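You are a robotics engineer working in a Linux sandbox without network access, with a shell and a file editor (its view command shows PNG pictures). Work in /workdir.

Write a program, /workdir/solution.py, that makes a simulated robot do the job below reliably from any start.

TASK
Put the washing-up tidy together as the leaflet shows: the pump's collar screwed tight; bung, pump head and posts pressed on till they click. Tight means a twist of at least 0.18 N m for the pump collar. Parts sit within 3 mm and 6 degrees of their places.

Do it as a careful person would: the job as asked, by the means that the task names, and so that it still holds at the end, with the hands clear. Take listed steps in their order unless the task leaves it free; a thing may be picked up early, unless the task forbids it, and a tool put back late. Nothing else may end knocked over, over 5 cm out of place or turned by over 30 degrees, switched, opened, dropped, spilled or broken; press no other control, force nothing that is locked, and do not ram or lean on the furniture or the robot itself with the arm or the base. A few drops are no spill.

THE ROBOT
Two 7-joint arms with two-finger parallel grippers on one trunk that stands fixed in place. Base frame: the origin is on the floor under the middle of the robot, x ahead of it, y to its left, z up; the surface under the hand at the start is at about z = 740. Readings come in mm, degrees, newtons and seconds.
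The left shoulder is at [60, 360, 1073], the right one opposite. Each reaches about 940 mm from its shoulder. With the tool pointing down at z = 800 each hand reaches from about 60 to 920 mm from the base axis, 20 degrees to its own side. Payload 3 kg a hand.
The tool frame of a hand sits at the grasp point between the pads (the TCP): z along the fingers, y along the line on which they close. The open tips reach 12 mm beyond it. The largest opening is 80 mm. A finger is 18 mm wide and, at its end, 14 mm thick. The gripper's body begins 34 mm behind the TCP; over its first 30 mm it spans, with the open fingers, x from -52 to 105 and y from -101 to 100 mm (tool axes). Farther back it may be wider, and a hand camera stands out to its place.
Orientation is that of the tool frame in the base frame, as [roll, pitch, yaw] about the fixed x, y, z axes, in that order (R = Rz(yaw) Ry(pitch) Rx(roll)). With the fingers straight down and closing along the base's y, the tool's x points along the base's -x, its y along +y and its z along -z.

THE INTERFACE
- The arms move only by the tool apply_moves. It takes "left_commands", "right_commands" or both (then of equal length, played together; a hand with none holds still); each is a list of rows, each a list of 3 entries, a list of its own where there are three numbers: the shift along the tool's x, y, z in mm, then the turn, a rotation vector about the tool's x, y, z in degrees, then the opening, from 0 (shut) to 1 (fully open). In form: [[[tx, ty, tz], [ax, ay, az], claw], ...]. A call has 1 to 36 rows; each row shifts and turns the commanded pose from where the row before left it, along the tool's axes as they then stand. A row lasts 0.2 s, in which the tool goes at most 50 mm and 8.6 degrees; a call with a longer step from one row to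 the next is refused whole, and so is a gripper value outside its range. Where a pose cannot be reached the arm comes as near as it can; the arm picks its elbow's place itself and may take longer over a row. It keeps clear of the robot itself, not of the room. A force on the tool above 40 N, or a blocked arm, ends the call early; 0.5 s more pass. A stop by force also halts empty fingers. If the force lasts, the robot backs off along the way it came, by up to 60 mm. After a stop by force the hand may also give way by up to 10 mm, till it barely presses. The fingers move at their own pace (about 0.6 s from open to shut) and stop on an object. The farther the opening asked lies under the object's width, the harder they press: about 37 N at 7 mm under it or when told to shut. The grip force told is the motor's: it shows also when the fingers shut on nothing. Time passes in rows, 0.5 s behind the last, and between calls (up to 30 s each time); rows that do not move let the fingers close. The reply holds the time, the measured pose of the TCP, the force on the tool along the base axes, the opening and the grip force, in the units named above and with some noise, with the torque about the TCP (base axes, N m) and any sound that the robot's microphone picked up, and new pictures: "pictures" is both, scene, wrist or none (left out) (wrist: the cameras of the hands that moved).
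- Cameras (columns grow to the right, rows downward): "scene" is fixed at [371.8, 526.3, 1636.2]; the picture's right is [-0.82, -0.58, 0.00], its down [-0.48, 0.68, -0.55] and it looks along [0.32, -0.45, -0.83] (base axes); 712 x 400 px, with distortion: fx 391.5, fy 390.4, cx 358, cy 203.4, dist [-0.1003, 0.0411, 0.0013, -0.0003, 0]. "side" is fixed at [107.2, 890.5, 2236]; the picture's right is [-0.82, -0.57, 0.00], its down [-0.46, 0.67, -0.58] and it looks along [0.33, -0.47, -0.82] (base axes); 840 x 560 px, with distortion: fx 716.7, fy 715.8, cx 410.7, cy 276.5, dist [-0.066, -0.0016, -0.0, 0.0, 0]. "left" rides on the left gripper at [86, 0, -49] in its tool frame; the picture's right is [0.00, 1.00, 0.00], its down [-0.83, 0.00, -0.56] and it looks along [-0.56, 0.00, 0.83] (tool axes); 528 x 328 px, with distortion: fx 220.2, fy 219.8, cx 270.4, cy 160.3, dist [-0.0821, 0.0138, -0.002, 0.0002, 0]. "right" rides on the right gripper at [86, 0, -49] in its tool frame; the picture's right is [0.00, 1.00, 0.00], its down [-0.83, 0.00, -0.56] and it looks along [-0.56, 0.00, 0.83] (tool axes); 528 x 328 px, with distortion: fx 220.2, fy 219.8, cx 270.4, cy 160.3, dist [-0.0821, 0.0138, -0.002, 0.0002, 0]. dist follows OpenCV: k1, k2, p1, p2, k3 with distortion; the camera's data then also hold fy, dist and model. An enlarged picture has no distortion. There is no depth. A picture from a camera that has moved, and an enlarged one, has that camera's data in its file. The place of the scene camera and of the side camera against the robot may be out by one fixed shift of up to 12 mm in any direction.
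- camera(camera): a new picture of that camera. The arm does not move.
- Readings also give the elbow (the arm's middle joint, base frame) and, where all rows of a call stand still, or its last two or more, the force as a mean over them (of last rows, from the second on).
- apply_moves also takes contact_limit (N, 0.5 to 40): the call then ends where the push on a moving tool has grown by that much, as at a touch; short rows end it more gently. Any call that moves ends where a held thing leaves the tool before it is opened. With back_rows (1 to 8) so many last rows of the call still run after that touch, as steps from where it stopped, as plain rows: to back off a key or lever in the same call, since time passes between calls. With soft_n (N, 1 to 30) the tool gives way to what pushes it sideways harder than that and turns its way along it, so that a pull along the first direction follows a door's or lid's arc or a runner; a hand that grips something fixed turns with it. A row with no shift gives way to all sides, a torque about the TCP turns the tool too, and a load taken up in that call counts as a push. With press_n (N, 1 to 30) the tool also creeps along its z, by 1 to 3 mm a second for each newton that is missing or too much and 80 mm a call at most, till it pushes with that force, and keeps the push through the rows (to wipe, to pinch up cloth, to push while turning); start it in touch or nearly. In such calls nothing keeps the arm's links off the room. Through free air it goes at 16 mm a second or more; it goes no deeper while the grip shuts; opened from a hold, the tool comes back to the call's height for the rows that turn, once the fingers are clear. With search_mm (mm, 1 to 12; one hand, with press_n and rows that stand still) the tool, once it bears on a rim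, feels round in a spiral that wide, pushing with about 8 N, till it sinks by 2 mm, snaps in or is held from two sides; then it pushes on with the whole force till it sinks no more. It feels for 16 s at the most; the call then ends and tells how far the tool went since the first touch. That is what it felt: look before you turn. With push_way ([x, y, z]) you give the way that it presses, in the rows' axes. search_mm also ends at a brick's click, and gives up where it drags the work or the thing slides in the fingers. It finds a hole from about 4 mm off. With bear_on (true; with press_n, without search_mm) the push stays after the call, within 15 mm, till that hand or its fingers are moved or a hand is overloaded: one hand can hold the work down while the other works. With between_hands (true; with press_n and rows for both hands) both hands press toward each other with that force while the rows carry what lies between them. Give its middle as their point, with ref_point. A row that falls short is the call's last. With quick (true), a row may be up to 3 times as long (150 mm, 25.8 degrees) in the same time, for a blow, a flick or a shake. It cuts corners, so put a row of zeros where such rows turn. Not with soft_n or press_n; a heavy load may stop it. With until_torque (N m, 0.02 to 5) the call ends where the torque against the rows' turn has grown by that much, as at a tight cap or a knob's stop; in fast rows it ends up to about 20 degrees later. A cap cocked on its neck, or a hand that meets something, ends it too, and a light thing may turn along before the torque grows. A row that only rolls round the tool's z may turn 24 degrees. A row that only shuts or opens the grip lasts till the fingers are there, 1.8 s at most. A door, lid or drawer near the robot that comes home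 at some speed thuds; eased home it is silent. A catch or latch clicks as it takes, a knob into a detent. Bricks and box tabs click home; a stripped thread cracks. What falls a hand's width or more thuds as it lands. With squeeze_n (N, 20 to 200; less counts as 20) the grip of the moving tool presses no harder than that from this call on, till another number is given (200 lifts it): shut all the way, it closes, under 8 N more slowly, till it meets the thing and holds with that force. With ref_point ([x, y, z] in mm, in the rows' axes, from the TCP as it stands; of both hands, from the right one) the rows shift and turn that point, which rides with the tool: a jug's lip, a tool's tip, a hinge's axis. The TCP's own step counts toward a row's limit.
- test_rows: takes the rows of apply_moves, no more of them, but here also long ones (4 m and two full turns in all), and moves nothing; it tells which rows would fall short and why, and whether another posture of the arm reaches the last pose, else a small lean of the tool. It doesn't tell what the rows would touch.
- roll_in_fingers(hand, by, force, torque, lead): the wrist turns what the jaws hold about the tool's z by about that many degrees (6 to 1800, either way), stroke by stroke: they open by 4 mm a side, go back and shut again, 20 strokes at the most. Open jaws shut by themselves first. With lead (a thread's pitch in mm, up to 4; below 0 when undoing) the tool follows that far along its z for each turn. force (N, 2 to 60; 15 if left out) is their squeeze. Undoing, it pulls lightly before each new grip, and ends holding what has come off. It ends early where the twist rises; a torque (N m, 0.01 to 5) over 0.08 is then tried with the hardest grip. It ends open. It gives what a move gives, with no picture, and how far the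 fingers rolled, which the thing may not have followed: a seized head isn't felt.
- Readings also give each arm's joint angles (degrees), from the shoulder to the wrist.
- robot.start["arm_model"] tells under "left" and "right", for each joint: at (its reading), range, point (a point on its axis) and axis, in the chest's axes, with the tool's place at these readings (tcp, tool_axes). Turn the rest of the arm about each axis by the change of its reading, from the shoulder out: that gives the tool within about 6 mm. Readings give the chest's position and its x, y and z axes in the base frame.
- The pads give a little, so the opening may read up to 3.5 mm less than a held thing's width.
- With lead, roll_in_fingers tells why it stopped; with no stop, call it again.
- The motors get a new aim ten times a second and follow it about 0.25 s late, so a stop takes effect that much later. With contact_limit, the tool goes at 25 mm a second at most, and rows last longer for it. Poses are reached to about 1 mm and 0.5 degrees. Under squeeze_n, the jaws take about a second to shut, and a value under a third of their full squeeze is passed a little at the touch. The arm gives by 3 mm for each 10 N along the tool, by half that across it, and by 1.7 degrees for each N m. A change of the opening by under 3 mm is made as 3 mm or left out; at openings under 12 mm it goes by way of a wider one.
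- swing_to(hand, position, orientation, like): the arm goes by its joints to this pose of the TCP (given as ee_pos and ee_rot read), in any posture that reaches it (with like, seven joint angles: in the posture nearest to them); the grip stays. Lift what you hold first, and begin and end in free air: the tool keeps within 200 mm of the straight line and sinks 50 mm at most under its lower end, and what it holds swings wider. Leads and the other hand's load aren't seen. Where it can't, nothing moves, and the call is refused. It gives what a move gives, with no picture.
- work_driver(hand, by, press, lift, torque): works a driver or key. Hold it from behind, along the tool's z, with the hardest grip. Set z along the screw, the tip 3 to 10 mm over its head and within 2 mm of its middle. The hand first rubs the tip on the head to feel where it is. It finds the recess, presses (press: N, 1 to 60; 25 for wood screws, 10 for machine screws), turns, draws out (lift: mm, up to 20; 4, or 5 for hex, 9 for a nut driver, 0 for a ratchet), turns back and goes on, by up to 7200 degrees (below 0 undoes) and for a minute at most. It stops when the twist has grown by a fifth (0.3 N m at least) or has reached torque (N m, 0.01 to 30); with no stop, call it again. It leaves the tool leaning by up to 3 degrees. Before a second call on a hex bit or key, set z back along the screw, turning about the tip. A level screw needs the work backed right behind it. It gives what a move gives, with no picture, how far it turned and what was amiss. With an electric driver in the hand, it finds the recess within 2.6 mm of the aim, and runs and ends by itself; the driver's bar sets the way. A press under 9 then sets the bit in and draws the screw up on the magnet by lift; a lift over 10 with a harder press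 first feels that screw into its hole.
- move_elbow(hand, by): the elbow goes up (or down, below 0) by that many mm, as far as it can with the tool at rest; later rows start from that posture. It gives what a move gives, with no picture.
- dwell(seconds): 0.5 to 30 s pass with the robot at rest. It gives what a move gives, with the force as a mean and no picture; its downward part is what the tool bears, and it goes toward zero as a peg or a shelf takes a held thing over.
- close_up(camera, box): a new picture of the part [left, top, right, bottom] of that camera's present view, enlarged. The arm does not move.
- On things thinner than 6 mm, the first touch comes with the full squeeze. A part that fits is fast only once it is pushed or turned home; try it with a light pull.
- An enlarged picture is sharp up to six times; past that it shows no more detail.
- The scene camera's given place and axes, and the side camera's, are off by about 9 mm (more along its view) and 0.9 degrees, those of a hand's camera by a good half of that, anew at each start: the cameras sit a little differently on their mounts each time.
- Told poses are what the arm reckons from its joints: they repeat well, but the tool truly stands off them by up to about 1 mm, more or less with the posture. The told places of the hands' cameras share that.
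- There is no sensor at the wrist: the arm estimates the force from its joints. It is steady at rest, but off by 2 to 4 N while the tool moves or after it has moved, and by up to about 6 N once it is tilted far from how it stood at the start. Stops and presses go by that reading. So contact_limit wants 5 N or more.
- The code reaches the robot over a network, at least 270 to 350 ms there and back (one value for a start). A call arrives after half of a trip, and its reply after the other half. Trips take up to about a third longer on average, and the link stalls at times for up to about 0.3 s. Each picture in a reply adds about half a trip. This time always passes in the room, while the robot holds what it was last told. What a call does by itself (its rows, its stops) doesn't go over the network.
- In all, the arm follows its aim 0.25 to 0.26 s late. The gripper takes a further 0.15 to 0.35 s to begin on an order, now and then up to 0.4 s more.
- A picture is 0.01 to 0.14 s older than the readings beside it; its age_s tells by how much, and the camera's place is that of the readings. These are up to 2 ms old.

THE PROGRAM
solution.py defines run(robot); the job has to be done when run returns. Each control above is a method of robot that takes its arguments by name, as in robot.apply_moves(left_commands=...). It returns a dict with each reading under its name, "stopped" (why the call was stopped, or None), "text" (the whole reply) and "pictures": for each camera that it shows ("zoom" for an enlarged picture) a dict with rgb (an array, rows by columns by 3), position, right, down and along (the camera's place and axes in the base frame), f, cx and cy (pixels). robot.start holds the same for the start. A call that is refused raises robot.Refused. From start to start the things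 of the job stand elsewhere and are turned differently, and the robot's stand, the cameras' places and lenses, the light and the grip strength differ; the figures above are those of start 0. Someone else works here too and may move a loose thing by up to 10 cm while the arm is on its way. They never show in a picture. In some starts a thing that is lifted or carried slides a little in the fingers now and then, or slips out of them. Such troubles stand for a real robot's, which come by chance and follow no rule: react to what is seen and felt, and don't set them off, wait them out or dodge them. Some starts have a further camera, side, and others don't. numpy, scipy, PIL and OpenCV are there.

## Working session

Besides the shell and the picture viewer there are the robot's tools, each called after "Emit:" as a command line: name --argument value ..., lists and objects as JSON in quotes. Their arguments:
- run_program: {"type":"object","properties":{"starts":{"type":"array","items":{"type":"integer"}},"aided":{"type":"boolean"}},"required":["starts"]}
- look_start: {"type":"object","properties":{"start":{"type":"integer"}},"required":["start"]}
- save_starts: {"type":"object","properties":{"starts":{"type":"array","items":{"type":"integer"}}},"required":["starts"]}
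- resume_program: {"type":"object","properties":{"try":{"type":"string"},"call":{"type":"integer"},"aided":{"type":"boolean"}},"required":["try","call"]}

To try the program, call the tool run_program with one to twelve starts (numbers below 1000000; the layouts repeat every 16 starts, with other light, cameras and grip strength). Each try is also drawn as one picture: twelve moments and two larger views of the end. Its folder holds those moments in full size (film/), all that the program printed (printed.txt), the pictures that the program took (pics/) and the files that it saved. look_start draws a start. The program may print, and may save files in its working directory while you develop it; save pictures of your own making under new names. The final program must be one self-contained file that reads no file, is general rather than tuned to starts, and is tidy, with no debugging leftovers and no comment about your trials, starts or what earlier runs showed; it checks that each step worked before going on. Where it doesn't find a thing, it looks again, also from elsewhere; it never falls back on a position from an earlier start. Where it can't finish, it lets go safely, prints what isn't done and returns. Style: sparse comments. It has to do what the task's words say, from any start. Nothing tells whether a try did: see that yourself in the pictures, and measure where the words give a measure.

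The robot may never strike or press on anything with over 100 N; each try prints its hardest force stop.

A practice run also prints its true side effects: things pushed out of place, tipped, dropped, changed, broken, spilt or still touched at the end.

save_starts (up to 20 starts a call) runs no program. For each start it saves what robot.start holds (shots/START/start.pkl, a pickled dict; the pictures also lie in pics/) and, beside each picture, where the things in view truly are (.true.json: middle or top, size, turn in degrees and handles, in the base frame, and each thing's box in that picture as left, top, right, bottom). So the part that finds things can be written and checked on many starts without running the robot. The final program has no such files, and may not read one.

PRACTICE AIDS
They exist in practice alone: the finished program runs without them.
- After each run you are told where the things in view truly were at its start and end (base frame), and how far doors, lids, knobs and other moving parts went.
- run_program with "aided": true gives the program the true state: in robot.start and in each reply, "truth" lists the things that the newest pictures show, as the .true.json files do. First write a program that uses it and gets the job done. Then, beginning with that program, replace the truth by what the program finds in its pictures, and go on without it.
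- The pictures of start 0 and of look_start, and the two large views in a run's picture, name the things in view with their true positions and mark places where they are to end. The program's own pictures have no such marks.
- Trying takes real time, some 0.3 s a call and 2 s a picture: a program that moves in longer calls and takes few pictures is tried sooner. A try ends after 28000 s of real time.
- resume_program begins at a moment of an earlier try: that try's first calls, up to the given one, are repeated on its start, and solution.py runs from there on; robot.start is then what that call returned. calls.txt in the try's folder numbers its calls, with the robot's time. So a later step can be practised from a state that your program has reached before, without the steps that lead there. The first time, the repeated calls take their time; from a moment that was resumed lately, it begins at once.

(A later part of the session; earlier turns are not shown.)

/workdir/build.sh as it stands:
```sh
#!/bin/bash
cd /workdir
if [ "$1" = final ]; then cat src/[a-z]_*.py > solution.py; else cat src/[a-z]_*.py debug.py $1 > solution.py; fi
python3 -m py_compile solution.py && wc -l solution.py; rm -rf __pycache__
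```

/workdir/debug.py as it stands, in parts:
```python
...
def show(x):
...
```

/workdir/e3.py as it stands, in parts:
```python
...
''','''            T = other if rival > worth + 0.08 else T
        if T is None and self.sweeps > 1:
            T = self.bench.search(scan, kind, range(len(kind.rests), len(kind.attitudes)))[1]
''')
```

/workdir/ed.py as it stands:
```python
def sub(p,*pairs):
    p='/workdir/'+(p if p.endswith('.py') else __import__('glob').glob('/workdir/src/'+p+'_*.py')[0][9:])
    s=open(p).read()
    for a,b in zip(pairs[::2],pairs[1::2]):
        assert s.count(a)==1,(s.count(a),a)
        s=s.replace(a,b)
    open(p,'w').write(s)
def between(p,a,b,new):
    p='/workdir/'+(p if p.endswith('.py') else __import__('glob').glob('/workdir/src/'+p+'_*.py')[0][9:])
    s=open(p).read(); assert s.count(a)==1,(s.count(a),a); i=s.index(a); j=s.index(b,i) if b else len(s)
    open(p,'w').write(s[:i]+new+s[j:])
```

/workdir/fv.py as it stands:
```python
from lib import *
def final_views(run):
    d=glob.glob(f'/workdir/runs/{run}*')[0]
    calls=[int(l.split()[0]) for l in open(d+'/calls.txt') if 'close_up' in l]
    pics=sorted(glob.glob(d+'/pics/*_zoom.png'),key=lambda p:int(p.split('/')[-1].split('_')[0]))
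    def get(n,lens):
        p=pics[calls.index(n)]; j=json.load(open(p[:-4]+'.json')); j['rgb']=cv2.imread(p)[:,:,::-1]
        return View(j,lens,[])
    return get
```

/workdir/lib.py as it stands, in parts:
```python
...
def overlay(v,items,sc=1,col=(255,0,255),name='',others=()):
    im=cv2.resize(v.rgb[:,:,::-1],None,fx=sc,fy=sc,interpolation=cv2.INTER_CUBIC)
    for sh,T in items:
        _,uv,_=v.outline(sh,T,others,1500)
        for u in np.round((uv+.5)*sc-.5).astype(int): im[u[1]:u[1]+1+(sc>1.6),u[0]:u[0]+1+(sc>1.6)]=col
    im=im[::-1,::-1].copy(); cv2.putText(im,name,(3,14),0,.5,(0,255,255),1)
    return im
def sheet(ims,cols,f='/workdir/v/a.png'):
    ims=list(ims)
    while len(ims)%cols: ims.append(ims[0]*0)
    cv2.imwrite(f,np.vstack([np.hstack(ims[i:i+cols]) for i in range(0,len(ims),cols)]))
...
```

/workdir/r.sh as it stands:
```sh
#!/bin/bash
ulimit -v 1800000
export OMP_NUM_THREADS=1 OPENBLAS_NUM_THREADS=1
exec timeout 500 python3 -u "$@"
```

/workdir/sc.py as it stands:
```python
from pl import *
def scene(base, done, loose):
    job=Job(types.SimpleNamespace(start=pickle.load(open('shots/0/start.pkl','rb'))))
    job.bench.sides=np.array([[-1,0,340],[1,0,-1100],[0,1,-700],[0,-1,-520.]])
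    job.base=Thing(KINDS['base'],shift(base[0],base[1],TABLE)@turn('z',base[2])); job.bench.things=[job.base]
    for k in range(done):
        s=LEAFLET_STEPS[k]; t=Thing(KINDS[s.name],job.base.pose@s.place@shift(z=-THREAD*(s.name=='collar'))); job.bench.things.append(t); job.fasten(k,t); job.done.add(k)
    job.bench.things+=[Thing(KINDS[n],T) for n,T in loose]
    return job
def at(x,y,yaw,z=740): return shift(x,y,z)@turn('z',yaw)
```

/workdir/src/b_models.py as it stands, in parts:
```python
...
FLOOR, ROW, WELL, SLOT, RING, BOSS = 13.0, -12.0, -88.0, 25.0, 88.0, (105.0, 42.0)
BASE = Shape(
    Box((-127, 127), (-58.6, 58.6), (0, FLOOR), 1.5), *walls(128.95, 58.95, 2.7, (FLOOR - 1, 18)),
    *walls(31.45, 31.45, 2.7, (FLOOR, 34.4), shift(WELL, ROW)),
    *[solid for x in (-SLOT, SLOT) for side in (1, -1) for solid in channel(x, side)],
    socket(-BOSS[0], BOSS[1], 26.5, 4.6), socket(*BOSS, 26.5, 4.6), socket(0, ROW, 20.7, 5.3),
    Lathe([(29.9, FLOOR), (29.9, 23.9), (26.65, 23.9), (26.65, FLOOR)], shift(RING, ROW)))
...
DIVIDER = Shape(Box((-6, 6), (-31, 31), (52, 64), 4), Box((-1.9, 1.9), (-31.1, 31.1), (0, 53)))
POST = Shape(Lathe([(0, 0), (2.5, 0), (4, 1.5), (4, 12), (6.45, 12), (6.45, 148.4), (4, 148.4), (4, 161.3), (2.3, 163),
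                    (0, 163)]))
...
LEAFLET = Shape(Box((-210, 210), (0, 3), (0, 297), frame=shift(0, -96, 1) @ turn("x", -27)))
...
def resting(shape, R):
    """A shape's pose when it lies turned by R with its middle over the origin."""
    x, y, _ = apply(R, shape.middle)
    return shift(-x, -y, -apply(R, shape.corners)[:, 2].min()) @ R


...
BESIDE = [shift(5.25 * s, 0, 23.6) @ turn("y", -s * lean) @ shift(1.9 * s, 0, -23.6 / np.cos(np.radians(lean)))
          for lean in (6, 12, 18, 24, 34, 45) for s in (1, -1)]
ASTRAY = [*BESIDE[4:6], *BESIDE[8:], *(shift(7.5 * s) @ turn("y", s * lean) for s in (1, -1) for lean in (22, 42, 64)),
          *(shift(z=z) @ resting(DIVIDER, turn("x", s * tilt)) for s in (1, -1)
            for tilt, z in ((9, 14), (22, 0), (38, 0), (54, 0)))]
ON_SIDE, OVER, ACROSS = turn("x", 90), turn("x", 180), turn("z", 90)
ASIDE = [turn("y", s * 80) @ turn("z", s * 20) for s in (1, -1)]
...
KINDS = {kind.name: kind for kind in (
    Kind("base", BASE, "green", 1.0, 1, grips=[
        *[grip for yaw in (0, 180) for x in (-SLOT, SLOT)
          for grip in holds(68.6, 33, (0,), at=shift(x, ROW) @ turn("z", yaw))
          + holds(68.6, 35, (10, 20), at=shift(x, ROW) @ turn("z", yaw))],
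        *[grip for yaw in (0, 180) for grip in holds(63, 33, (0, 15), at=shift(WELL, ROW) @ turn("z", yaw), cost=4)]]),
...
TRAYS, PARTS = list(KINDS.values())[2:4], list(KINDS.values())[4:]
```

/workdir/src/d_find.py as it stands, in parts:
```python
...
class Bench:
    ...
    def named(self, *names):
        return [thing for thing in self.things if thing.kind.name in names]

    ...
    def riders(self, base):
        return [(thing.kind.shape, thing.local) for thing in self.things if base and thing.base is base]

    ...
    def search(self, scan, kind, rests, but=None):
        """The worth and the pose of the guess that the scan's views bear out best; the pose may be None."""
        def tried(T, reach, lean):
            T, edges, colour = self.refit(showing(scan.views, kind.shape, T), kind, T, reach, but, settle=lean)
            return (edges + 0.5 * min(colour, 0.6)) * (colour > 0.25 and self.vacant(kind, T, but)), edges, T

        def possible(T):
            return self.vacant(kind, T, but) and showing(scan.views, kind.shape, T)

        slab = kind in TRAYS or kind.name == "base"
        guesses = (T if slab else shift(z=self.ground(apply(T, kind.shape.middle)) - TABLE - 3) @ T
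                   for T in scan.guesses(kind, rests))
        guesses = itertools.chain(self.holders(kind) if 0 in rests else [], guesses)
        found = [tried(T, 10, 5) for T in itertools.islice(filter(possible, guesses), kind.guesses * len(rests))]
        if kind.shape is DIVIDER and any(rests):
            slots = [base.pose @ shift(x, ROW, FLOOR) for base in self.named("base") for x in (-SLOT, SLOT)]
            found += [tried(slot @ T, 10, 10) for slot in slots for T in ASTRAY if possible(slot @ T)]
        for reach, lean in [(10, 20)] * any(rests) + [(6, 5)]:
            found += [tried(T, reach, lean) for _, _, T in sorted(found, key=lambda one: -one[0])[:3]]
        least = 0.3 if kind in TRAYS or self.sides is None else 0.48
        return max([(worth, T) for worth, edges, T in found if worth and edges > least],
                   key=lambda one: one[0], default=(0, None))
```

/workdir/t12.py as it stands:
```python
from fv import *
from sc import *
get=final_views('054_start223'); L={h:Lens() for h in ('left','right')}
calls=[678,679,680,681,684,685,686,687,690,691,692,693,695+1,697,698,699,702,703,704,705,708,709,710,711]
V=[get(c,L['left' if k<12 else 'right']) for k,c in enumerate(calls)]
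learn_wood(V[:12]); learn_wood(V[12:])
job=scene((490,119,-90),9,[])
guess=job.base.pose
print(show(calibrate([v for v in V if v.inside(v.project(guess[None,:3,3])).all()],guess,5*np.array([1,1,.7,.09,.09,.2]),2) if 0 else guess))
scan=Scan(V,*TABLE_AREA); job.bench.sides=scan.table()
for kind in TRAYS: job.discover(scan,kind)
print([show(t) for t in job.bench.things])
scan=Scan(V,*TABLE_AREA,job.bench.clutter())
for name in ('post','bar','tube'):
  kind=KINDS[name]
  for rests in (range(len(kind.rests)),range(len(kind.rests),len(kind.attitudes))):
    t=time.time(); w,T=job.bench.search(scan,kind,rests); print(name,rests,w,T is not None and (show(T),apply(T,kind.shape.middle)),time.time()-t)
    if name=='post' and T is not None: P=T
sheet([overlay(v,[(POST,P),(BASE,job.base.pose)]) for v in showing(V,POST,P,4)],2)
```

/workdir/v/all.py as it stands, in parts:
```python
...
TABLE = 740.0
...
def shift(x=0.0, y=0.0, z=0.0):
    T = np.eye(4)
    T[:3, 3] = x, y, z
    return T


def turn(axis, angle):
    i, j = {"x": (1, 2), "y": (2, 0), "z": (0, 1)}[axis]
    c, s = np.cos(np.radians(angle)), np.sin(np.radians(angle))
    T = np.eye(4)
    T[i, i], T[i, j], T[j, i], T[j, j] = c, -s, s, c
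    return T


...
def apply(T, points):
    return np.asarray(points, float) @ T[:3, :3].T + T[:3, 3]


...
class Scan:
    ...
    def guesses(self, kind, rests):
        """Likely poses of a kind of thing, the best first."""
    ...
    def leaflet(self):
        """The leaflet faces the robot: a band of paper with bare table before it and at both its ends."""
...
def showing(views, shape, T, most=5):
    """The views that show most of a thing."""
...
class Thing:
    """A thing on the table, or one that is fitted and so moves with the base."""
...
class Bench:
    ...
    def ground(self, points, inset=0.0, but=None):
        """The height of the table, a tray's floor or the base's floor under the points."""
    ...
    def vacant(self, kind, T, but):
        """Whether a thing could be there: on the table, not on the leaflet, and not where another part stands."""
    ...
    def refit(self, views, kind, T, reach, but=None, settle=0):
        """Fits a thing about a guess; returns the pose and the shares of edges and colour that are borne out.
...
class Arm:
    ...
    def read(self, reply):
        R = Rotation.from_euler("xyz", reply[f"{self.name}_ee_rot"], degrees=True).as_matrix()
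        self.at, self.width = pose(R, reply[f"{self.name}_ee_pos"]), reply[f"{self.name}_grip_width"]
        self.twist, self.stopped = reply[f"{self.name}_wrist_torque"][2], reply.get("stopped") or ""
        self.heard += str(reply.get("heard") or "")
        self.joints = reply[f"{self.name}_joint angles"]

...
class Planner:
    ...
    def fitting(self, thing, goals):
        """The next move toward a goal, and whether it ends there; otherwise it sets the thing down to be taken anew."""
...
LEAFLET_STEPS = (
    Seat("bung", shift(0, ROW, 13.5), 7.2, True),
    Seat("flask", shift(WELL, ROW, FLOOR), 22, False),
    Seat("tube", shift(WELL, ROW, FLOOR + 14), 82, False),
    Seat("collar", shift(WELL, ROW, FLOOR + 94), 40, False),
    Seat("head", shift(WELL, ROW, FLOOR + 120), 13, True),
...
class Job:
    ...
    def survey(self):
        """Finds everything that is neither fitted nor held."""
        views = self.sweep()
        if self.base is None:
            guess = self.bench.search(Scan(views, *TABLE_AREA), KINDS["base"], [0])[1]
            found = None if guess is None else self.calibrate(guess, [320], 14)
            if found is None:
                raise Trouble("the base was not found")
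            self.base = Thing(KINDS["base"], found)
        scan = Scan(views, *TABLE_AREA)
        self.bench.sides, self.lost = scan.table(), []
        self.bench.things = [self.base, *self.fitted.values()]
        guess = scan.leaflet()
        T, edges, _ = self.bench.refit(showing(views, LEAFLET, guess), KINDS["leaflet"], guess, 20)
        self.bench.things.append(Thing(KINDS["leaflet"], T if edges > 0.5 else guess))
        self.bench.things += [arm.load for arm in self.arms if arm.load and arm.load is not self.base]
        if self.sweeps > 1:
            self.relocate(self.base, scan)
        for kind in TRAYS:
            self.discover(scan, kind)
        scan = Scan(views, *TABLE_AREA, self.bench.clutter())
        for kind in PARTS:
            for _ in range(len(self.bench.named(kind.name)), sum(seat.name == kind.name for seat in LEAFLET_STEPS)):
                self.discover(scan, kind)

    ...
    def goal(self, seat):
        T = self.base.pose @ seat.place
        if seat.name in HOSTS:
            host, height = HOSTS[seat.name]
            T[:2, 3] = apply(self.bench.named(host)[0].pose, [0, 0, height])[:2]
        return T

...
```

```bash
cd /workdir && python3 - <<'E'
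from ed import *
sub('t12.py','''for kind in TRAYS''','''guess = scan.leaflet()
T, edges, _ = job.bench.refit(showing(V, LEAFLET, guess), KINDS["leaflet"], guess, 20)
job.bench.things.append(Thing(KINDS["leaflet"], T if edges > 0.5 else guess))
for kind in TRAYS''')
E
./r.sh t12.py; grep -i "post\|bar" runs/054_start223/*.txt | head
```

```text
<490.0 119.0 740.0 t0.0 y-90.0>
['base<490.0 119.0 740.0 t0.0 y-90.0>', 'bung<478.0 119.0 753.5 t0.0 y-90.0>', 'flask<478.0 207.0 753.0 t0.0 y-90.0>', 'tube<478.0 207.0 767.0 t0.0 y-90.0>', 'collar<478.0 207.0 838.0 t0.0 y-90.0>', 'head<478.0 207.0 873.0 t0.0 y-90.0>', 'divider<478.0 144.0 753.0 t0.0 y-90.0>', 'divider<478.0 94.0 753.0 t0.0 y-90.0>', 'cup<478.0 31.0 753.0 t0.0 y-90.0>', 'post<532.0 224.0 754.5 t0.0 y-90.0>', 'leaflet<913.9 -80.4 740.0 t0.0 y-89.7>', 'pump tray<660.8 450.6 740.0 t0.0 y-101.1>', 'rail tray<618.8 -249.3 740.0 t0.0 y-100.1>']
post range(0, 2) 0 False 9.981037378311157
post range(2, 5) 0.659407243172346 ('<993.0 406.0 763.2 t90.0 y-179.8>', array([992.73, 487.52, 763.29])) 11.203892707824707
bar range(0, 2) 0.9069502084490356 ('<692.9 14.8 741.4 t0.8 y60.2>', array([692.94,  14.84, 747.36])) 5.874719142913818
bar range(2, 6) 0.8519845926415685 ('<911.8 414.9 773.4 t87.9 y76.7>', array([917.64, 413.6 , 773.66])) 10.337104320526123
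tube range(0, 2) 0 False 4.326059103012085
tube range(2, 6) 0 False 4.9562811851501465
runs/054_start223/printed.txt:Trying again: the post slipped out of the fingers
runs/054_start223/printed.txt:Trying again: the post was not where it had been seen
runs/054_start223/printed.txt:Trying again: the post is not seen in its place
runs/054_start223/printed.txt:Trying again: the post was not found
runs/054_start223/printed.txt:Trying again: the post was not found
runs/054_start223/printed.txt:Trying again: the post was not found
runs/054_start223/printed.txt:Trying again: the post was not found
runs/054_start223/printed.txt:Trying again: the post lies where neither hand can take it
runs/054_start223/printed.txt:Trying again: the post was not where it had been seen
runs/054_start223/printed.txt:Trying again: the post was not found
```

```bash
cd /workdir && cat > t13.py <<'E'
exec(open('t12.py').read().split("for name in")[0])
kind=KINDS['post']; mid=np.array([498,56,803.])
for n,T in enumerate(itertools.islice(scan.guesses(kind,range(2,5)),3000)):
    d=np.linalg.norm((apply(T,POST.middle)-mid)[:2])
    if d<22:
        T=shift(z=job.bench.ground(apply(T,POST.middle))-TABLE-3)@T
        P,e,c=job.bench.refit(showing(V,POST,T),kind,T,10,None,settle=5)
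        P,e,c=job.bench.refit(showing(V,POST,P),kind,P,10,None,settle=20)
        print(n,show(T),'%.0f'%d,'->',show(P),apply(P,POST.middle),'%.2f %.2f'%(e,c),job.bench.vacant(kind,P,None))
T=shift(*mid)@turn('z',-140)@turn('x',60)@shift(z=-81.5)
sheet([overlay(v,[(BASE,job.base.pose)]) for v in showing(V,POST,T,4)],2)
E
./r.sh t13.py
```

```text
<490.0 119.0 740.0 t0.0 y-90.0>
['base<490.0 119.0 740.0 t0.0 y-90.0>', 'bung<478.0 119.0 753.5 t0.0 y-90.0>', 'flask<478.0 207.0 753.0 t0.0 y-90.0>', 'tube<478.0 207.0 767.0 t0.0 y-90.0>', 'collar<478.0 207.0 838.0 t0.0 y-90.0>', 'head<478.0 207.0 873.0 t0.0 y-90.0>', 'divider<478.0 144.0 753.0 t0.0 y-90.0>', 'divider<478.0 94.0 753.0 t0.0 y-90.0>', 'cup<478.0 31.0 753.0 t0.0 y-90.0>', 'post<532.0 224.0 754.5 t0.0 y-90.0>', 'leaflet<913.9 -80.4 740.0 t0.0 y-89.7>', 'pump tray<660.8 450.6 740.0 t0.0 y-101.1>', 'rail tray<618.8 -249.3 740.0 t0.0 y-100.1>']
664 <531.9 19.0 754.6 t40.0 y-145.2> 7 -> <535.5 5.6 772.5 t59.1 y-141.4> [491.93  60.3  814.39] 0.42 0.56 True
772 <447.0 125.4 756.4 t74.0 y36.0> 8 -> <444.9 124.8 791.5 t81.4 y37.3> [493.65  60.62 779.35] 0.41 0.46 True
822 <532.1 0.1 755.6 t58.0 y-148.5> 4 -> <542.8 -0.6 763.7 t63.8 y-142.3> [498.11  57.22 799.73] 0.73 0.65 True
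923 <552.4 8.0 756.4 t74.0 y-140.0> 13 -> <541.0 -7.8 752.9 t61.3 y-144.1> [499.07  50.14 791.96] 0.58 0.64 True
1040 <450.9 120.9 755.6 t58.0 y31.5> 13 -> <446.5 138.8 756.0 t64.7 y30.3> [483.67  75.17 790.75] 0.29 0.34 True
```

View /workdir/v/a.png

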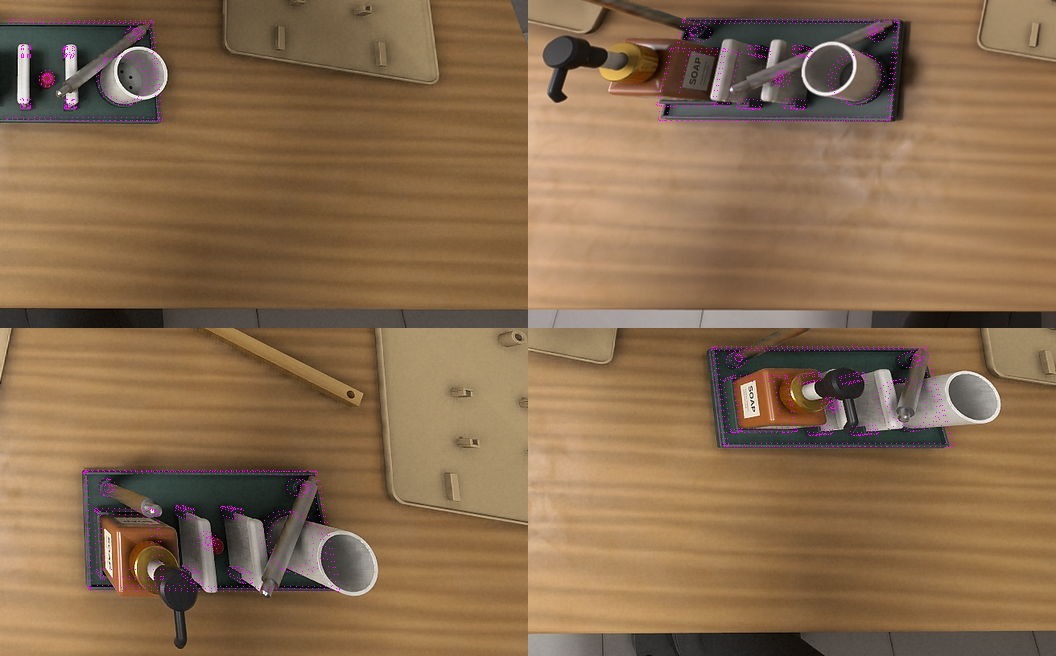

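```bash
cd /workdir && cp src_5/b_models.py src_5/d_find.py src/ && cat > e4.py <<'E'
from ed import *
sub('g','''        if T is None and self.sweeps > 1:
            T = self.bench.search(scan, kind, range(len(kind.rests), len(kind.attitudes)))[1]
''','')
sub('b','''ASTRAY = [*BESIDE[4:6], *BESIDE[8:], *(shift(7.5 * s) @ turn("y", s * lean) for s in (1, -1) for lean in (22, 42, 64)),
          *(shift(z=z) @ resting(DIVIDER, turn("x", s * tilt)) for s in (1, -1)
            for tilt, z in ((9, 14), (22, 0), (38, 0), (54, 0)))]
''','''AWRY = [*BESIDE[4:6], *BESIDE[8:], *(shift(7.5 * s) @ turn("y", s * lean) for s in (1, -1) for lean in (22, 42, 64)),
        *(shift(z=z) @ resting(DIVIDER, turn("x", s * tilt)) for s in (1, -1)
          for tilt, z in ((9, 14), (22, 0), (38, 0), (54, 0)))]
# Where on the base a part that has missed its seat may come to lean.
ASTRAY = {"divider": [shift(x, ROW, FLOOR) @ T for x in (-SLOT, SLOT) for T in AWRY],
          "post": [shift(s * BOSS[0], BOSS[1], 27) @ turn("z", -s * yaw) @ turn("x", lean) @ shift(z=-9)
                   for s in (1, -1) for yaw in range(0, 100, 12) for lean in (28, 46, 64)]}
''')
sub('d','''        if kind.shape is DIVIDER and any(rests):
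            slots = [base.pose @ shift(x, ROW, FLOOR) for base in self.named("base") for x in (-SLOT, SLOT)]
            found += [tried(slot @ T, 10, 10) for slot in slots for T in ASTRAY if possible(slot @ T)]
''','''        astray = [base.pose @ T for base in self.named("base") if any(rests) and self.riders(base)
                  for T in ASTRAY.get(kind.name, [])]
        found += [tried(T, 10, 10) for T in astray if possible(T)]
''')
E
python3 e4.py; grep -n ASTRAY src/*.py debug.py | cut -c1-80; cat > t13.py <<'E'
exec(open('t12.py').read().split("for name in")[0])
kind=KINDS['post']; t=time.time()
w,P=job.bench.search(scan,kind,range(1,2)); print(w,show(P),apply(P,POST.middle),time.time()-t)
th=Thing(kind,P); job.bench.things.append(th); t=time.time()
m,direct=job.planner.fitting(th,[job.goal(LEAFLET_STEPS[9])]); print(m and (m.cost,m.arm.name,show(m.take),show(m.put)),direct,time.time()-t)
print([np.round(apply(T,[0,0,163])) for T in ASTRAY['post'][2::6]])
E
./r.sh t13.py
```

```text
src/b_models.py:149:ASTRAY = {"divider": [shift(x, ROW, FLOOR) @ T for x in (-SL
src/d_find.py:272:                  for T in ASTRAY.get(kind.name, [])]
<490.0 119.0 740.0 t0.0 y-90.0>
['base<490.0 119.0 740.0 t0.0 y-90.0>', 'bung<478.0 119.0 753.5 t0.0 y-90.0>', 'flask<478.0 207.0 753.0 t0.0 y-90.0>', 'tube<478.0 207.0 767.0 t0.0 y-90.0>', 'collar<478.0 207.0 838.0 t0.0 y-90.0>', 'head<478.0 207.0 873.0 t0.0 y-90.0>', 'divider<478.0 144.0 753.0 t0.0 y-90.0>', 'divider<478.0 94.0 753.0 t0.0 y-90.0>', 'cup<478.0 31.0 753.0 t0.0 y-90.0>', 'post<532.0 224.0 754.5 t0.0 y-90.0>', 'leaflet<913.9 -80.4 740.0 t0.0 y-89.7>', 'pump tray<660.8 450.6 740.0 t0.0 y-101.1>', 'rail tray<618.8 -249.3 740.0 t0.0 y-100.1>']
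1.0504161735796105 <542.3 -0.4 762.7 t62.6 y-142.7> [498.37  57.15 800.15] 25.227006673812866
(np.float64(5.491811240536848), 'right', '<472.4 91.2 833.9 t17.6 y-52.7>', '<532.0 14.0 754.5 t0.0 y-135.0>') True 0.5499107837677002
[array([105., -96.,  95.]), array([ 49., -84.,  95.]), array([  2., -51.,  95.]), array([-27.,  -1.,  95.]), array([-33.,  56.,  95.]), array([-76., -93.,  95.]), array([-24., -70.,  95.]), array([ 15., -27.,  95.]), array([33., 28., 95.])]
```

```bash
cd /workdir && cat drop.py; nproc; free -g
```

```text
DROPS = set(range(11))
RNG = np.random.default_rng(int(time.time()))
_insert, _follow = Job.insert, Arm.follow
def insert(self, arm, seat):
    k = [i for i, s in enumerate(LEAFLET_STEPS) if s is seat][0]
    D["drop"] = k in DROPS; DROPS.discard(k)
    try: return _insert(self, arm, seat)
    finally: D["drop"] = False
def follow(self, route, pace=None):
    if not (D.get("drop") and self.load and np.linalg.norm((route[0] - route[-1])[:2]) > 60): return _follow(self, route, pace)
    D["drop"] = False
    poses = [T for a, b in zip(route, route[1:]) for T in self.leg(a, b, 30)]
    f = RNG.uniform(0.15, 0.7); d = np.array([np.linalg.norm(T[:2, 3] - route[0][:2]) for T in poses]); n = max(1, int(np.argmax(d > f * d.max())) - 2)
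    self.play(poses[:max(0, n - 25)]); first = max(0, n - 25)
    rows = self.rows(poses[first:n + 4]); key = self.name + "_commands"
    for r in rows[key][n - first:]: r[2] = min(1, (self.width + 16) / 80)
    self.read(self.robot.apply_moves(**rows, pictures="none")); self.aim = self.at; self.opening = min(80, self.width)
    log("DROPPED", self.load.kind.name, show(self.at))
    self.stopped = "left the tool"; self.check_load()
Job.insert, Arm.follow = insert, follow
2
               total        used        free      shared  buff/cache   available
Mem:               3           0           3           0           0           3
Swap:              0           0           0
```

```bash
cd /workdir && sed 's/DROPS = set(range(11))/DROPS = {5, 6, 8, 9}/' drop.py > drop6.py && ./build.sh drop6.py && awk 'length>120' src/*.py
```

```text
2347 solution.py
```

Emit:
run_program --starts '[226,228,229,234,236]' --aided true

```text
start 226: the program ran to its end; ended at 1370 s after 694 calls; force stops 1, the hardest at 40 N; side effects: none; picture: runs/055_start226/film.png
truly, at the start (base frame, mm): tidy base middle [660.0, 104.0, 758.0], turned 144.0 degrees; square soap flask middle [666.0, 293.0, 788.0], turned -114.0 degrees; pump tube middle [725.0, 450.0, 809.0], turned -90.0 degrees; sponge divider middle [637.0, -155.0, 777.0], turned -98.0 degrees; sponge divider middle [627.0, -234.0, 777.0], turned -98.0 degrees; brush holder middle [729.0, -147.0, 784.0], turned -98.0 degrees; bamboo bar middle [551.0, -184.0, 758.0], turned -98.0 degrees; pump collar middle [684.0, 501.0, 754.0], turned 117.0 degrees; pump head middle [611.0, 483.0, 759.0], turned -95.0 degrees; drain bung middle [628.0, 454.0, 754.0], turned 19.0 degrees; rail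 post middle [737.0, -239.0, 827.0], turned -98.0 degrees; rail post middle [730.0, -293.0, 827.0], turned -98.0 degrees; rail insert middle [647.0, -197.0, 749.0], turned -98.0 degrees; pump insert middle [650.0, 500.0, 785.0], turned -90.0 degrees; tidy leaflet middle [921.0, 20.0, 873.0], turned -91.0 degrees
truly, at the end (base frame, mm): tidy base middle [487.0, 160.0, 758.0], turned -76.0 degrees; square soap flask middle [455.0, 243.0, 801.0], turned -165.0 degrees; pump tube middle [455.0, 243.0, 827.0], turned -54.0 degrees; sponge divider middle [470.0, 182.0, 785.0], turned -76.0 degrees; sponge divider middle [482.0, 133.0, 785.0], turned 104.0 degrees; brush holder middle [496.0, 72.0, 792.0], turned -105.0 degrees; bamboo bar middle [528.0, 171.0, 908.0], turned -76.0 degrees; pump collar middle [455.0, 243.0, 847.0], turned 98.0 degrees; pump head middle [442.0, 241.0, 887.0], turned -79.0 degrees; drain bung middle [476.0, 157.0, 767.0], turned 58.0 degrees; rail post middle [503.0, 272.0, 836.0], turned -76.0 degrees; rail post middle [553.0, 68.0, 836.0], turned -154.0 degrees; pump insert middle [650.0, 500.0, 785.0], turned -90.0 degrees
Trying again: the base slipped out of the fingers
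Trying again: the spout was turned aside
Trying again: the divider slipped out of the fingers
Trying again: the divider slipped out of the fingers
Trying again: the post slipped out of the fingers
Trying again: the hand missed the post
Trying again: the post slipped out of the fingers
The tidy is assembled.

start 228: the program ran to its end; ended at 1449 s after 669 calls; force stops 0; side effects: none; picture: runs/055_start228/film.png
truly, at the start (base frame, mm): tidy base middle [605.0, 200.0, 758.0], turned 52.0 degrees; square soap flask middle [891.0, 578.0, 788.0], turned 57.0 degrees; pump tube middle [721.0, 454.0, 809.0], turned -88.0 degrees; sponge divider middle [615.0, -104.0, 777.0], turned -90.0 degrees; sponge divider middle [616.0, -184.0, 777.0], turned -90.0 degrees; brush holder middle [705.0, -84.0, 784.0], turned -90.0 degrees; bamboo bar middle [560.0, -30.0, 755.0], turned -154.0 degrees; pump collar middle [612.0, 560.0, 754.0], turned -88.0 degrees; pump head middle [591.0, 494.0, 759.0], turned -88.0 degrees; drain bung middle [696.0, 495.0, 754.0], turned -1.0 degrees; rail post middle [726.0, -173.0, 827.0], turned -90.0 degrees; rail post middle [726.0, -228.0, 827.0], turned -90.0 degrees; pump insert middle [644.0, 501.0, 785.0], turned -88.0 degrees
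truly, at the end (base frame, mm): tidy base middle [549.0, 75.0, 758.0], turned -177.0 degrees; square soap flask middle [636.0, 92.0, 801.0], turned -88.0 degrees; pump tube middle [636.0, 92.0, 827.0], turned 180.0 degrees; sponge divider middle [601.0, 2.0, 754.0], turned -87.0 degrees; sponge divider middle [572.0, 89.0, 785.0], turned 3.0 degrees; brush holder middle [688.0, -104.0, 784.0], turned -82.0 degrees; bamboo bar middle [533.0, -112.0, 754.0], turned -175.0 degrees; pump collar middle [636.0, 92.0, 847.0], turned 165.0 degrees; pump head middle [635.0, 105.0, 887.0], turned -177.0 degrees; drain bung middle [548.0, 87.0, 767.0], turned 32.0 degrees; rail post middle [720.0, -190.0, 827.0], turned -82.0 degrees; rail post middle [728.0, -245.0, 827.0], turned -82.0 degrees; pump insert middle [644.0, 501.0, 785.0], turned -88.0 degrees
Trying again: the cameras do not agree on the base
Trying again: the divider slipped out of the fingers
Trying again: the divider lies where neither hand can take it
Not done: divider, cup, post, post, bar.

start 229: the program ran to its end; ended at 1706 s after 944 calls; force stops 0; side effects: none; picture: runs/055_start229/film.png
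truly, at the start (base frame, mm): tidy base middle [734.0, 73.0, 758.0], turned -82.0 degrees; square soap flask middle [871.0, 498.0, 788.0], turned -168.0 degrees; pump tube middle [789.0, 345.0, 809.0], turned -92.0 degrees; sponge divider middle [686.0, -249.0, 777.0], turned -87.0 degrees; sponge divider middle [690.0, -329.0, 777.0], turned -87.0 degrees; brush holder middle [507.0, -14.0, 779.0], turned 86.0 degrees; bamboo bar middle [606.0, -293.0, 758.0], turned -87.0 degrees; pump collar middle [730.0, 462.0, 754.0], turned 179.0 degrees; pump head middle [705.0, 376.0, 759.0], turned 82.0 degrees; drain bung middle [684.0, 331.0, 759.0], turned -92.0 degrees; rail post middle [799.0, -314.0, 827.0], turned -87.0 degrees; rail post middle [802.0, -369.0, 827.0], turned -87.0 degrees; rail insert middle [703.0, -288.0, 749.0], turned -87.0 degrees; pump insert middle [716.0, 398.0, 785.0], turned -92.0 degrees; tidy leaflet middle [965.0, -125.0, 873.0], turned -90.0 degrees
truly, at the end (base frame, mm): tidy base middle [588.0, 162.0, 758.0], turned 178.0 degrees; square soap flask middle [677.0, 171.0, 801.0], turned 87.0 degrees; pump tube middle [677.0, 171.0, 827.0], turned -79.0 degrees; sponge divider middle [564.0, 175.0, 785.0], turned 178.0 degrees; sponge divider middle [614.0, 173.0, 785.0], turned -2.0 degrees; brush holder middle [501.0, 176.0, 792.0], turned -164.0 degrees; bamboo bar middle [587.0, 120.0, 908.0], turned -2.0 degrees; pump collar middle [677.0, 171.0, 847.0], turned -173.0 degrees; pump head middle [677.0, 184.0, 887.0], turned -180.0 degrees; drain bung middle [589.0, 174.0, 767.0], turned -56.0 degrees; rail post middle [692.0, 116.0, 836.0], turned -77.0 degrees; rail post middle [482.0, 124.0, 836.0], turned -77.0 degrees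; pump insert middle [717.0, 398.0, 785.0], turned -92.0 degrees; rail insert middle [703.0, -288.0, 749.0], turned -87.0 degrees
Trying again: the base slipped out of the fingers
Trying again: the flask does not go into its place
Trying again: the divider slipped out of the fingers
Trying again: the divider slipped out of the fingers
Trying again: the post slipped out of the fingers
Trying again: the post was not where it had been seen
Trying again: the post was not where it had been seen
Trying again: the post slipped out of the fingers
The tidy is assembled.

start 234: the program ran to its end; ended at 1277 s after 643 calls; force stops 0; side effects: none; picture: runs/055_start234/film.png
truly, at the start (base frame, mm): tidy base middle [706.0, 94.0, 758.0], turned -35.0 degrees; square soap flask middle [917.0, 542.0, 788.0], turned 72.0 degrees; pump tube middle [825.0, 400.0, 809.0], turned -90.0 degrees; sponge divider middle [752.0, -194.0, 777.0], turned -87.0 degrees; sponge divider middle [757.0, -274.0, 777.0], turned -87.0 degrees; brush holder middle [484.0, -39.0, 779.0], turned 42.0 degrees; bamboo bar middle [673.0, -238.0, 758.0], turned -87.0 degrees; pump collar middle [789.0, 508.0, 754.0], turned -128.0 degrees; pump head middle [697.0, 475.0, 759.0], turned 26.0 degrees; drain bung middle [797.0, 449.0, 754.0], turned 59.0 degrees; rail post middle [866.0, -257.0, 827.0], turned -87.0 degrees; rail post middle [869.0, -312.0, 827.0], turned -87.0 degrees; rail insert middle [770.0, -233.0, 749.0], turned -87.0 degrees; pump insert middle [750.0, 450.0, 785.0], turned -90.0 degrees
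truly, at the end (base frame, mm): tidy base middle [591.0, 141.0, 758.0], turned 180.0 degrees; square soap flask middle [679.0, 152.0, 801.0], turned -1.0 degrees; pump tube middle [679.0, 153.0, 827.0], turned -172.0 degrees; sponge divider middle [565.0, 154.0, 785.0], turned 180.0 degrees; sponge divider middle [616.0, 154.0, 785.0], turned -1.0 degrees; brush holder middle [503.0, 154.0, 792.0], turned 140.0 degrees; bamboo bar middle [673.0, -239.0, 758.0], turned -87.0 degrees; pump collar middle [679.0, 152.0, 847.0], turned 152.0 degrees; pump head middle [679.0, 166.0, 887.0], turned -179.0 degrees; drain bung middle [591.0, 153.0, 767.0], turned 88.0 degrees; rail post middle [695.0, 99.0, 836.0], turned -16.0 degrees; rail post middle [903.0, 73.0, 746.0], turned 8.0 degrees; pump insert middle [750.0, 450.0, 785.0], turned -90.0 degrees; rail insert middle [769.0, -233.0, 749.0], turned -87.0 degrees
Trying again: the divider slipped out of the fingers
Trying again: the divider slipped out of the fingers
Trying again: the post slipped out of the fingers
Trying again: the post lies where neither hand can take it
Trying again: the post lies where neither hand can take it
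Trying again: the post lies where neither hand can take it
Trying again: the post lies where neither hand can take it
Trying again: the post lies where neither hand can take it
Trying again: the post lies where neither hand can take it
Trying again: the post lies where neither hand can take it
Trying again: the post lies where neither hand can take it
Not done: post, bar.

start 236: the program ran to its end; ended at 1381 s after 731 calls; force stops 0; side effects: none; picture: runs/055_start236/film.png
truly, at the start (base frame, mm): tidy base middle [679.0, 161.0, 758.0], turned 97.0 degrees; square soap flask middle [527.0, 308.0, 788.0], turned -23.0 degrees; pump tube middle [780.0, 448.0, 809.0], turned -93.0 degrees; sponge divider middle [665.0, -122.0, 777.0], turned -95.0 degrees; sponge divider middle [658.0, -202.0, 777.0], turned -95.0 degrees; brush holder middle [818.0, 61.0, 779.0], turned 2.0 degrees; bamboo bar middle [580.0, -156.0, 758.0], turned -95.0 degrees; pump collar middle [695.0, 557.0, 754.0], turned 14.0 degrees; pump head middle [651.0, 452.0, 759.0], turned -91.0 degrees; drain bung middle [717.0, 480.0, 754.0], turned -60.0 degrees; rail post middle [769.0, -201.0, 827.0], turned -95.0 degrees; rail post middle [764.0, -255.0, 827.0], turned -95.0 degrees; rail insert middle [676.0, -163.0, 749.0], turned -95.0 degrees; tidy leaflet middle [968.0, 0.0, 873.0], turned -91.0 degrees
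truly, at the end (base frame, mm): tidy base middle [572.0, 99.0, 758.0], turned -165.0 degrees; square soap flask middle [654.0, 133.0, 801.0], turned -76.0 degrees; pump tube middle [654.0, 133.0, 827.0], turned -176.0 degrees; sponge divider middle [450.0, -330.0, 744.0], turned 0.0 degrees; sponge divider middle [593.0, 117.0, 785.0], turned 15.0 degrees; brush holder middle [818.0, 61.0, 779.0], turned 2.0 degrees; bamboo bar middle [465.0, 300.0, 746.0], turned -120.0 degrees; pump collar middle [654.0, 133.0, 847.0], turned -35.0 degrees; pump head middle [651.0, 145.0, 887.0], turned -165.0 degrees; drain bung middle [569.0, 111.0, 767.0], turned 48.0 degrees; rail post middle [766.0, -204.0, 827.0], turned -93.0 degrees; rail post middle [763.0, -259.0, 827.0], turned -93.0 degrees; pump insert middle [708.0, 502.0, 785.0], turned -93.0 degrees
Trying again: the divider slipped out of the fingers
Trying again: the divider slipped out of the fingers
Trying again: the divider cannot be put down as it is held
Trying again: the divider cannot be put down as it is held
Trying again: the divider cannot be put down as it is held
Not done: divider, cup, post, post, bar.
```

```bash
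cd /workdir; for s in 228 236; do echo == $s; grep -v "^ *look\|^ *fit" runs/055_start$s/log.txt | tail -42 | cut -c1-200; done; echo == 234;  tail -50 runs/055_start234/log.txt | cut -c1-200
```

```text
== 228
 617 1308   fetch divider
 617 1308     fitting = (None True)  
 617 1308     topple divider<603.1 -27.4 742.5 t67.1 y96.4>
 617 1308     topple = False  
 617 1308     clear_round divider<603.1 -27.4 742.5 t67.1 y96.4> (<523.9 87.3 753.0 t0.0 y-177.7>)
 617 1308       fitting = (None True)  
 617 1308     clear_round = False  
 617 1308     shove divider<603.1 -27.4 742.5 t67.1 y96.4>
 622 1332         refit divider 0.71/0.83 moved [ 0.3  0.7  0.1  0.9  0.9 -2.3]
 622 1332       sight = True divider<602.4 -27.2 742.3 t68.1 y90.3> truth-est [-0.7  0.1 -0. ] tilt 67 dyaw 2.7 
 628 1342       ~ apply 6 [601.6   2.7 770.8] F [1.9, -1.8, -0.3] T 0.31 w 0.0   stopped in row 19 (right hand): the force on the tool changed by as mu
 629 1343       ~ apply 25 [601.7   2.7 770.7] F [1.6, -1.9, 1.9] T 0.32 w 0.0   
 630 1350       ~ apply 18 [517.3 -67.1 768.6] F [0.9, 0.2, -2.2] T 0.04 w 0.0   
 631 1352     shove = True  [9s]
 631 1352 fit_part = False  [10s]
 631 1352 seek divider<602.4 -27.2 742.3 t68.1 y90.3>
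 639 1367   search = (1.06 <569.9 0.5 759.3 t84.8 y108.9>) divider [4s]
 639 1367 fit_part 6
 639 1367   fetch divider
 639 1367     fitting = (None True)  
 639 1367     seek divider<569.9 0.5 759.3 t84.8 y108.9>
 645 1382       search = (1.22 <602.3 -27.0 742.0 t67.7 y93.5>) divider [3s]
 645 1382 fit_part = False  [3s]
 645 1382 fit_part 6
 645 1382   fetch divider
 645 1382     fitting = (None True)  
 645 1382     topple divider<602.3 -27.0 742.0 t67.7 y93.5>
 645 1382     topple = False  
 645 1382     clear_round divider<602.3 -27.0 742.0 t67.7 y93.5> (<523.9 87.3 753.0 t0.0 y-177.7>)
 645 1382       fitting = (None True)  
 645 1382     clear_round = False  
 645 1382     shove divider<602.3 -27.0 742.0 t67.7 y93.5>
 650 1406         refit divider 0.78/0.84 moved [ 0.4 -0.   0.2  0.1 -0.2 -0.4]
 650 1406       sight = True divider<602.3 -26.7 741.7 t67.5 y92.3> truth-est [-0.2 -0.3  0.3] tilt 67 dyaw 0.7 
 656 1416       ~ apply 6 [601.    4.4 771.5] F [0.8, -0.7, -1.9] T 0.19 w 0.0   stopped in row 19 (right hand): the force on the tool changed by as mu
 657 1417       ~ apply 25 [601.1   3.7 771.1] F [-0.1, -0.8, 0.1] T 0.21 w 0.0   
 658 1424       ~ apply 18 [516.9 -66.8 769.7] F [2.4, 1.0, -2.1] T 0.08 w 0.0   
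 659 1426     shove = True  [9s]
 659 1426 fit_part = False  [10s]
 659 1426 seek divider<602.3 -26.7 741.7 t67.5 y92.3>
 667 1441   search = (1.25 <602.4 -27.1 741.9 t68.2 y93.3>) divider [3s]
 669 1448 cpu 359
== 236
 692 1317         refit divider 0.81/0.86 moved [ 0.   0.1  0.1  0.2  0.  -0. ]
 692 1317       sight = True divider<434.4 -356.7 741.9 t86.1 y61.3> truth-est [-0.2  0.7  0. ] tilt 85 dyaw -1.3 
 694 1322       ~ apply 9 [ 465.3 -303.5  782.4] F [-0.4, -0.9, -0.3] T 0.02 w 75.2   
 699 1328       ~ apply 9 [ 459.7 -312.1  755.9] F [0.3, -0.6, 0.3] T -0.25 w 75.2   
 701 1332     pick = None w 61.4 j [-13  21  20 143 -40  38 -16] 
 701 1332     set_down right (<434.3 -357.1 741.9 t86.0 y60.0>)
 701 1332       bring right (<434.3 -357.1 741.9 t86.0 y60.0>) 32
 703 1334       bring = <434.3 -357.1 741.9 t86.0 y60.0>  
 704 1334       inspect = v125 divider<434.7 -356.7 773.0 t84.9 y62.5> held [ 0.3 -0.5 -0.1 -0.3 -1.3  0.1] m 0.95 truth-est [-0.3  0.6  1.2] tilt 85 dyaw -2.5 
 706 1339       ~ apply 6.5 [ 460.5 -312.5  756.1] F [-0.9, -0.5, 0.9] T 0.01 w 61.4   stopped in row 7 (right hand): the force on the tool changed by as muc
 709 1343         refit divider 0.78/0.88 moved [ 0.1  0.2  0.1  0.1 -0.  -0. ]
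 709 1343       sight = True divider<434.7 -357.1 741.9 t85.7 y61.5> truth-est [ 0.5  1.  -0.2] tilt 85 dyaw -1.5 
 709 1343 fit_part = False  [2s]
 709 1343 fit_part 6
 709 1343   fetch divider
 709 1343     fitting = (Move(27.8 right w62 <462.4 -309.5 756.5 t46.7 y-120.0> -> <545.8 103.8 753.0 t0.0 y14.7>) True)  
 709 1343     pick divider<434.7 -357.1 741.9 t85.7 y61.5> Move(27.8 right w62 <462.4 -309.5 756.5 t46.7 y-120.0> -> <545.8 103.8 753.0 t0.0 y14.7>)
 712 1347         refit divider 0.80/0.84 moved [-0.  -0.1 -0.  -0.1 -0.   0. ]
 712 1347       sight = True divider<434.8 -357.1 741.9 t85.7 y61.8> truth-est [ 0.5  1.  -0.3] tilt 85 dyaw -1.8 
 714 1352       ~ apply 9 [ 472.3 -292.1  775.2] F [0.9, 0.3, 0.7] T 0.11 w 75.2   
 719 1358       ~ apply 9 [ 462.7 -310.1  756.8] F [0.2, 0.3, 1.6] T 0.02 w 75.2   
 721 1363     pick = None w 61.4 j [  0  32  19 127 -41  70 -10] 
 721 1363   fetch = right  
 721 1363   insert right divider
 721 1363     bring right (<545.8 103.8 753.0 t0.0 y-165.3>) 48
 721 1363       TROUBLE the divider cannot be put down as it is held
 721 1363 fit_part 6
 721 1363   insert right divider
 721 1363     bring right (<545.8 103.8 753.0 t0.0 y-165.3>) 48
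 721 1363       TROUBLE the divider cannot be put down as it is held
 721 1363 fit_part 6
 721 1363   insert right divider
 721 1363     bring right (<545.8 103.8 753.0 t0.0 y-165.3>) 48
 721 1363       TROUBLE the divider cannot be put down as it is held
 721 1363 set_down right (<418.7 -105.0 741.9 t86.0 y0.0> <422.9 -120.7 741.9 t86.0 y30.0> <434.3 -132.1 741.9 t86.0 y60.0> <450.0 -136.3 741.9 t86.0 y90.0>)
 721 1363   bring right (<418.7 -105.0 741.9 t86.0 y0.0> <422.9 -120.7 741.9 t86.0 y30.0> <434.3 -132.1 741.9 t86.0 y60.0> <450.0 -136.3 741.9 t86.0 y90.0>) 32
 723 1368   bring = <418.7 -330.0 741.9 t86.0 y-0.0>  
 724 1368   inspect = v128 divider<419.0 -329.5 773.6 t86.0 y-2.0> held [ 0.9  0.3  0.4  0.2 -0.1 -0.2] m 0.93 truth-est [-0.2  0.6  1.2] tilt 86 dyaw 0.0 
 726 1373   ~ apply 6.5 [ 473.7 -330.4  756.7] F [0.0, -0.9, 1.9] T 0.11 w 61.4   stopped in row 9 (right hand): the force on the tool changed by as muc
 729 1376     refit divider 0.51/0.89 moved [-0.1  0.5 -1.8  0.2 -0.  -0. ]
 729 1376   sight = True divider<417.5 -330.0 741.9 t85.9 y-1.1> truth-est [ 1.7 -0.  -0.1] tilt 85 dyaw 1.1 
 731 1381 cpu 164
== 234
 611 1204     fitting = (None True)  
 611 1204     topple post<876.8 177.0 787.6 t74.3 y17.9>
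 611 1204     topple = False  
 611 1204     clear_round post<876.8 177.0 787.6 t74.3 y17.9> (<484.7 102.0 754.5 t0.0 y179.2>)
 611 1204       fitting = (None True)  
 611 1204     clear_round = False  
 611 1204     shove post<876.8 177.0 787.6 t74.3 y17.9>
 611 1204     shove = False  [3s]
 611 1204     TROUBLE the post lies where neither hand can take it
 611 1204 seek post<876.8 177.0 787.6 t74.3 y17.9>
 617 1219   search = (1.04 <890.0 152.2 747.6 t89.6 y8.1>) post [5s]
 617 1219 fit_part 9
 617 1219   fetch post
 617 1219     fitting = (None True)  
 617 1219     seek post<890.0 152.2 747.6 t89.6 y8.1>
 623 1231       search = (1.00 <892.3 151.8 746.3 t89.5 y7.1>) post [3s]
 623 1231 fit_part = False  [3s]
 623 1231 fit_part 9
 623 1231   fetch post
 623 1231     fitting = (None True)  
 623 1231     topple post<892.3 151.8 746.3 t89.5 y7.1>
 623 1231     topple = False  
 623 1231     clear_round post<892.3 151.8 746.3 t89.5 y7.1> (<484.7 102.0 754.5 t0.0 y179.2>)
 623 1231       fitting = (None True)  
 623 1231     clear_round = False  
 623 1231     shove post<892.3 151.8 746.3 t89.5 y7.1>
 623 1231     shove = False  
 623 1231     TROUBLE the post lies where neither hand can take it
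 623 1231 seek post<892.3 151.8 746.3 t89.5 y7.1>
 629 1243   search = (0.96 <893.2 151.0 745.3 t84.7 y3.7>) post [5s]
 629 1243 fit_part 9
 629 1243   fetch post
 629 1243     fitting = (None True)  
 629 1243     seek post<893.2 151.0 745.3 t84.7 y3.7>
 635 1255       search = (1.04 <914.3 -9.5 746.3 t89.2 y-171.5>) post [2s]
 635 1255 fit_part = False  [3s]
 635 1255 fit_part 9
 635 1255   fetch post
 635 1255     fitting = (None True)  
 635 1255     topple post<914.3 -9.5 746.3 t89.2 y-171.5>
 635 1255     topple = False  
 635 1255     clear_round post<914.3 -9.5 746.3 t89.2 y-171.5> (<484.7 102.0 754.5 t0.0 y179.2>)
 635 1255       fitting = (None True)  
 635 1255     clear_round = False  
 635 1255     shove post<914.3 -9.5 746.3 t89.2 y-171.5>
 635 1255     shove = False  
 635 1255     TROUBLE the post lies where neither hand can take it
 635 1255 seek post<914.3 -9.5 746.3 t89.2 y-171.5>
 641 1267   search = (0.99 <906.6 -9.2 754.2 t87.0 y-174.6>) post [5s]
 643 1277 cpu 202
```

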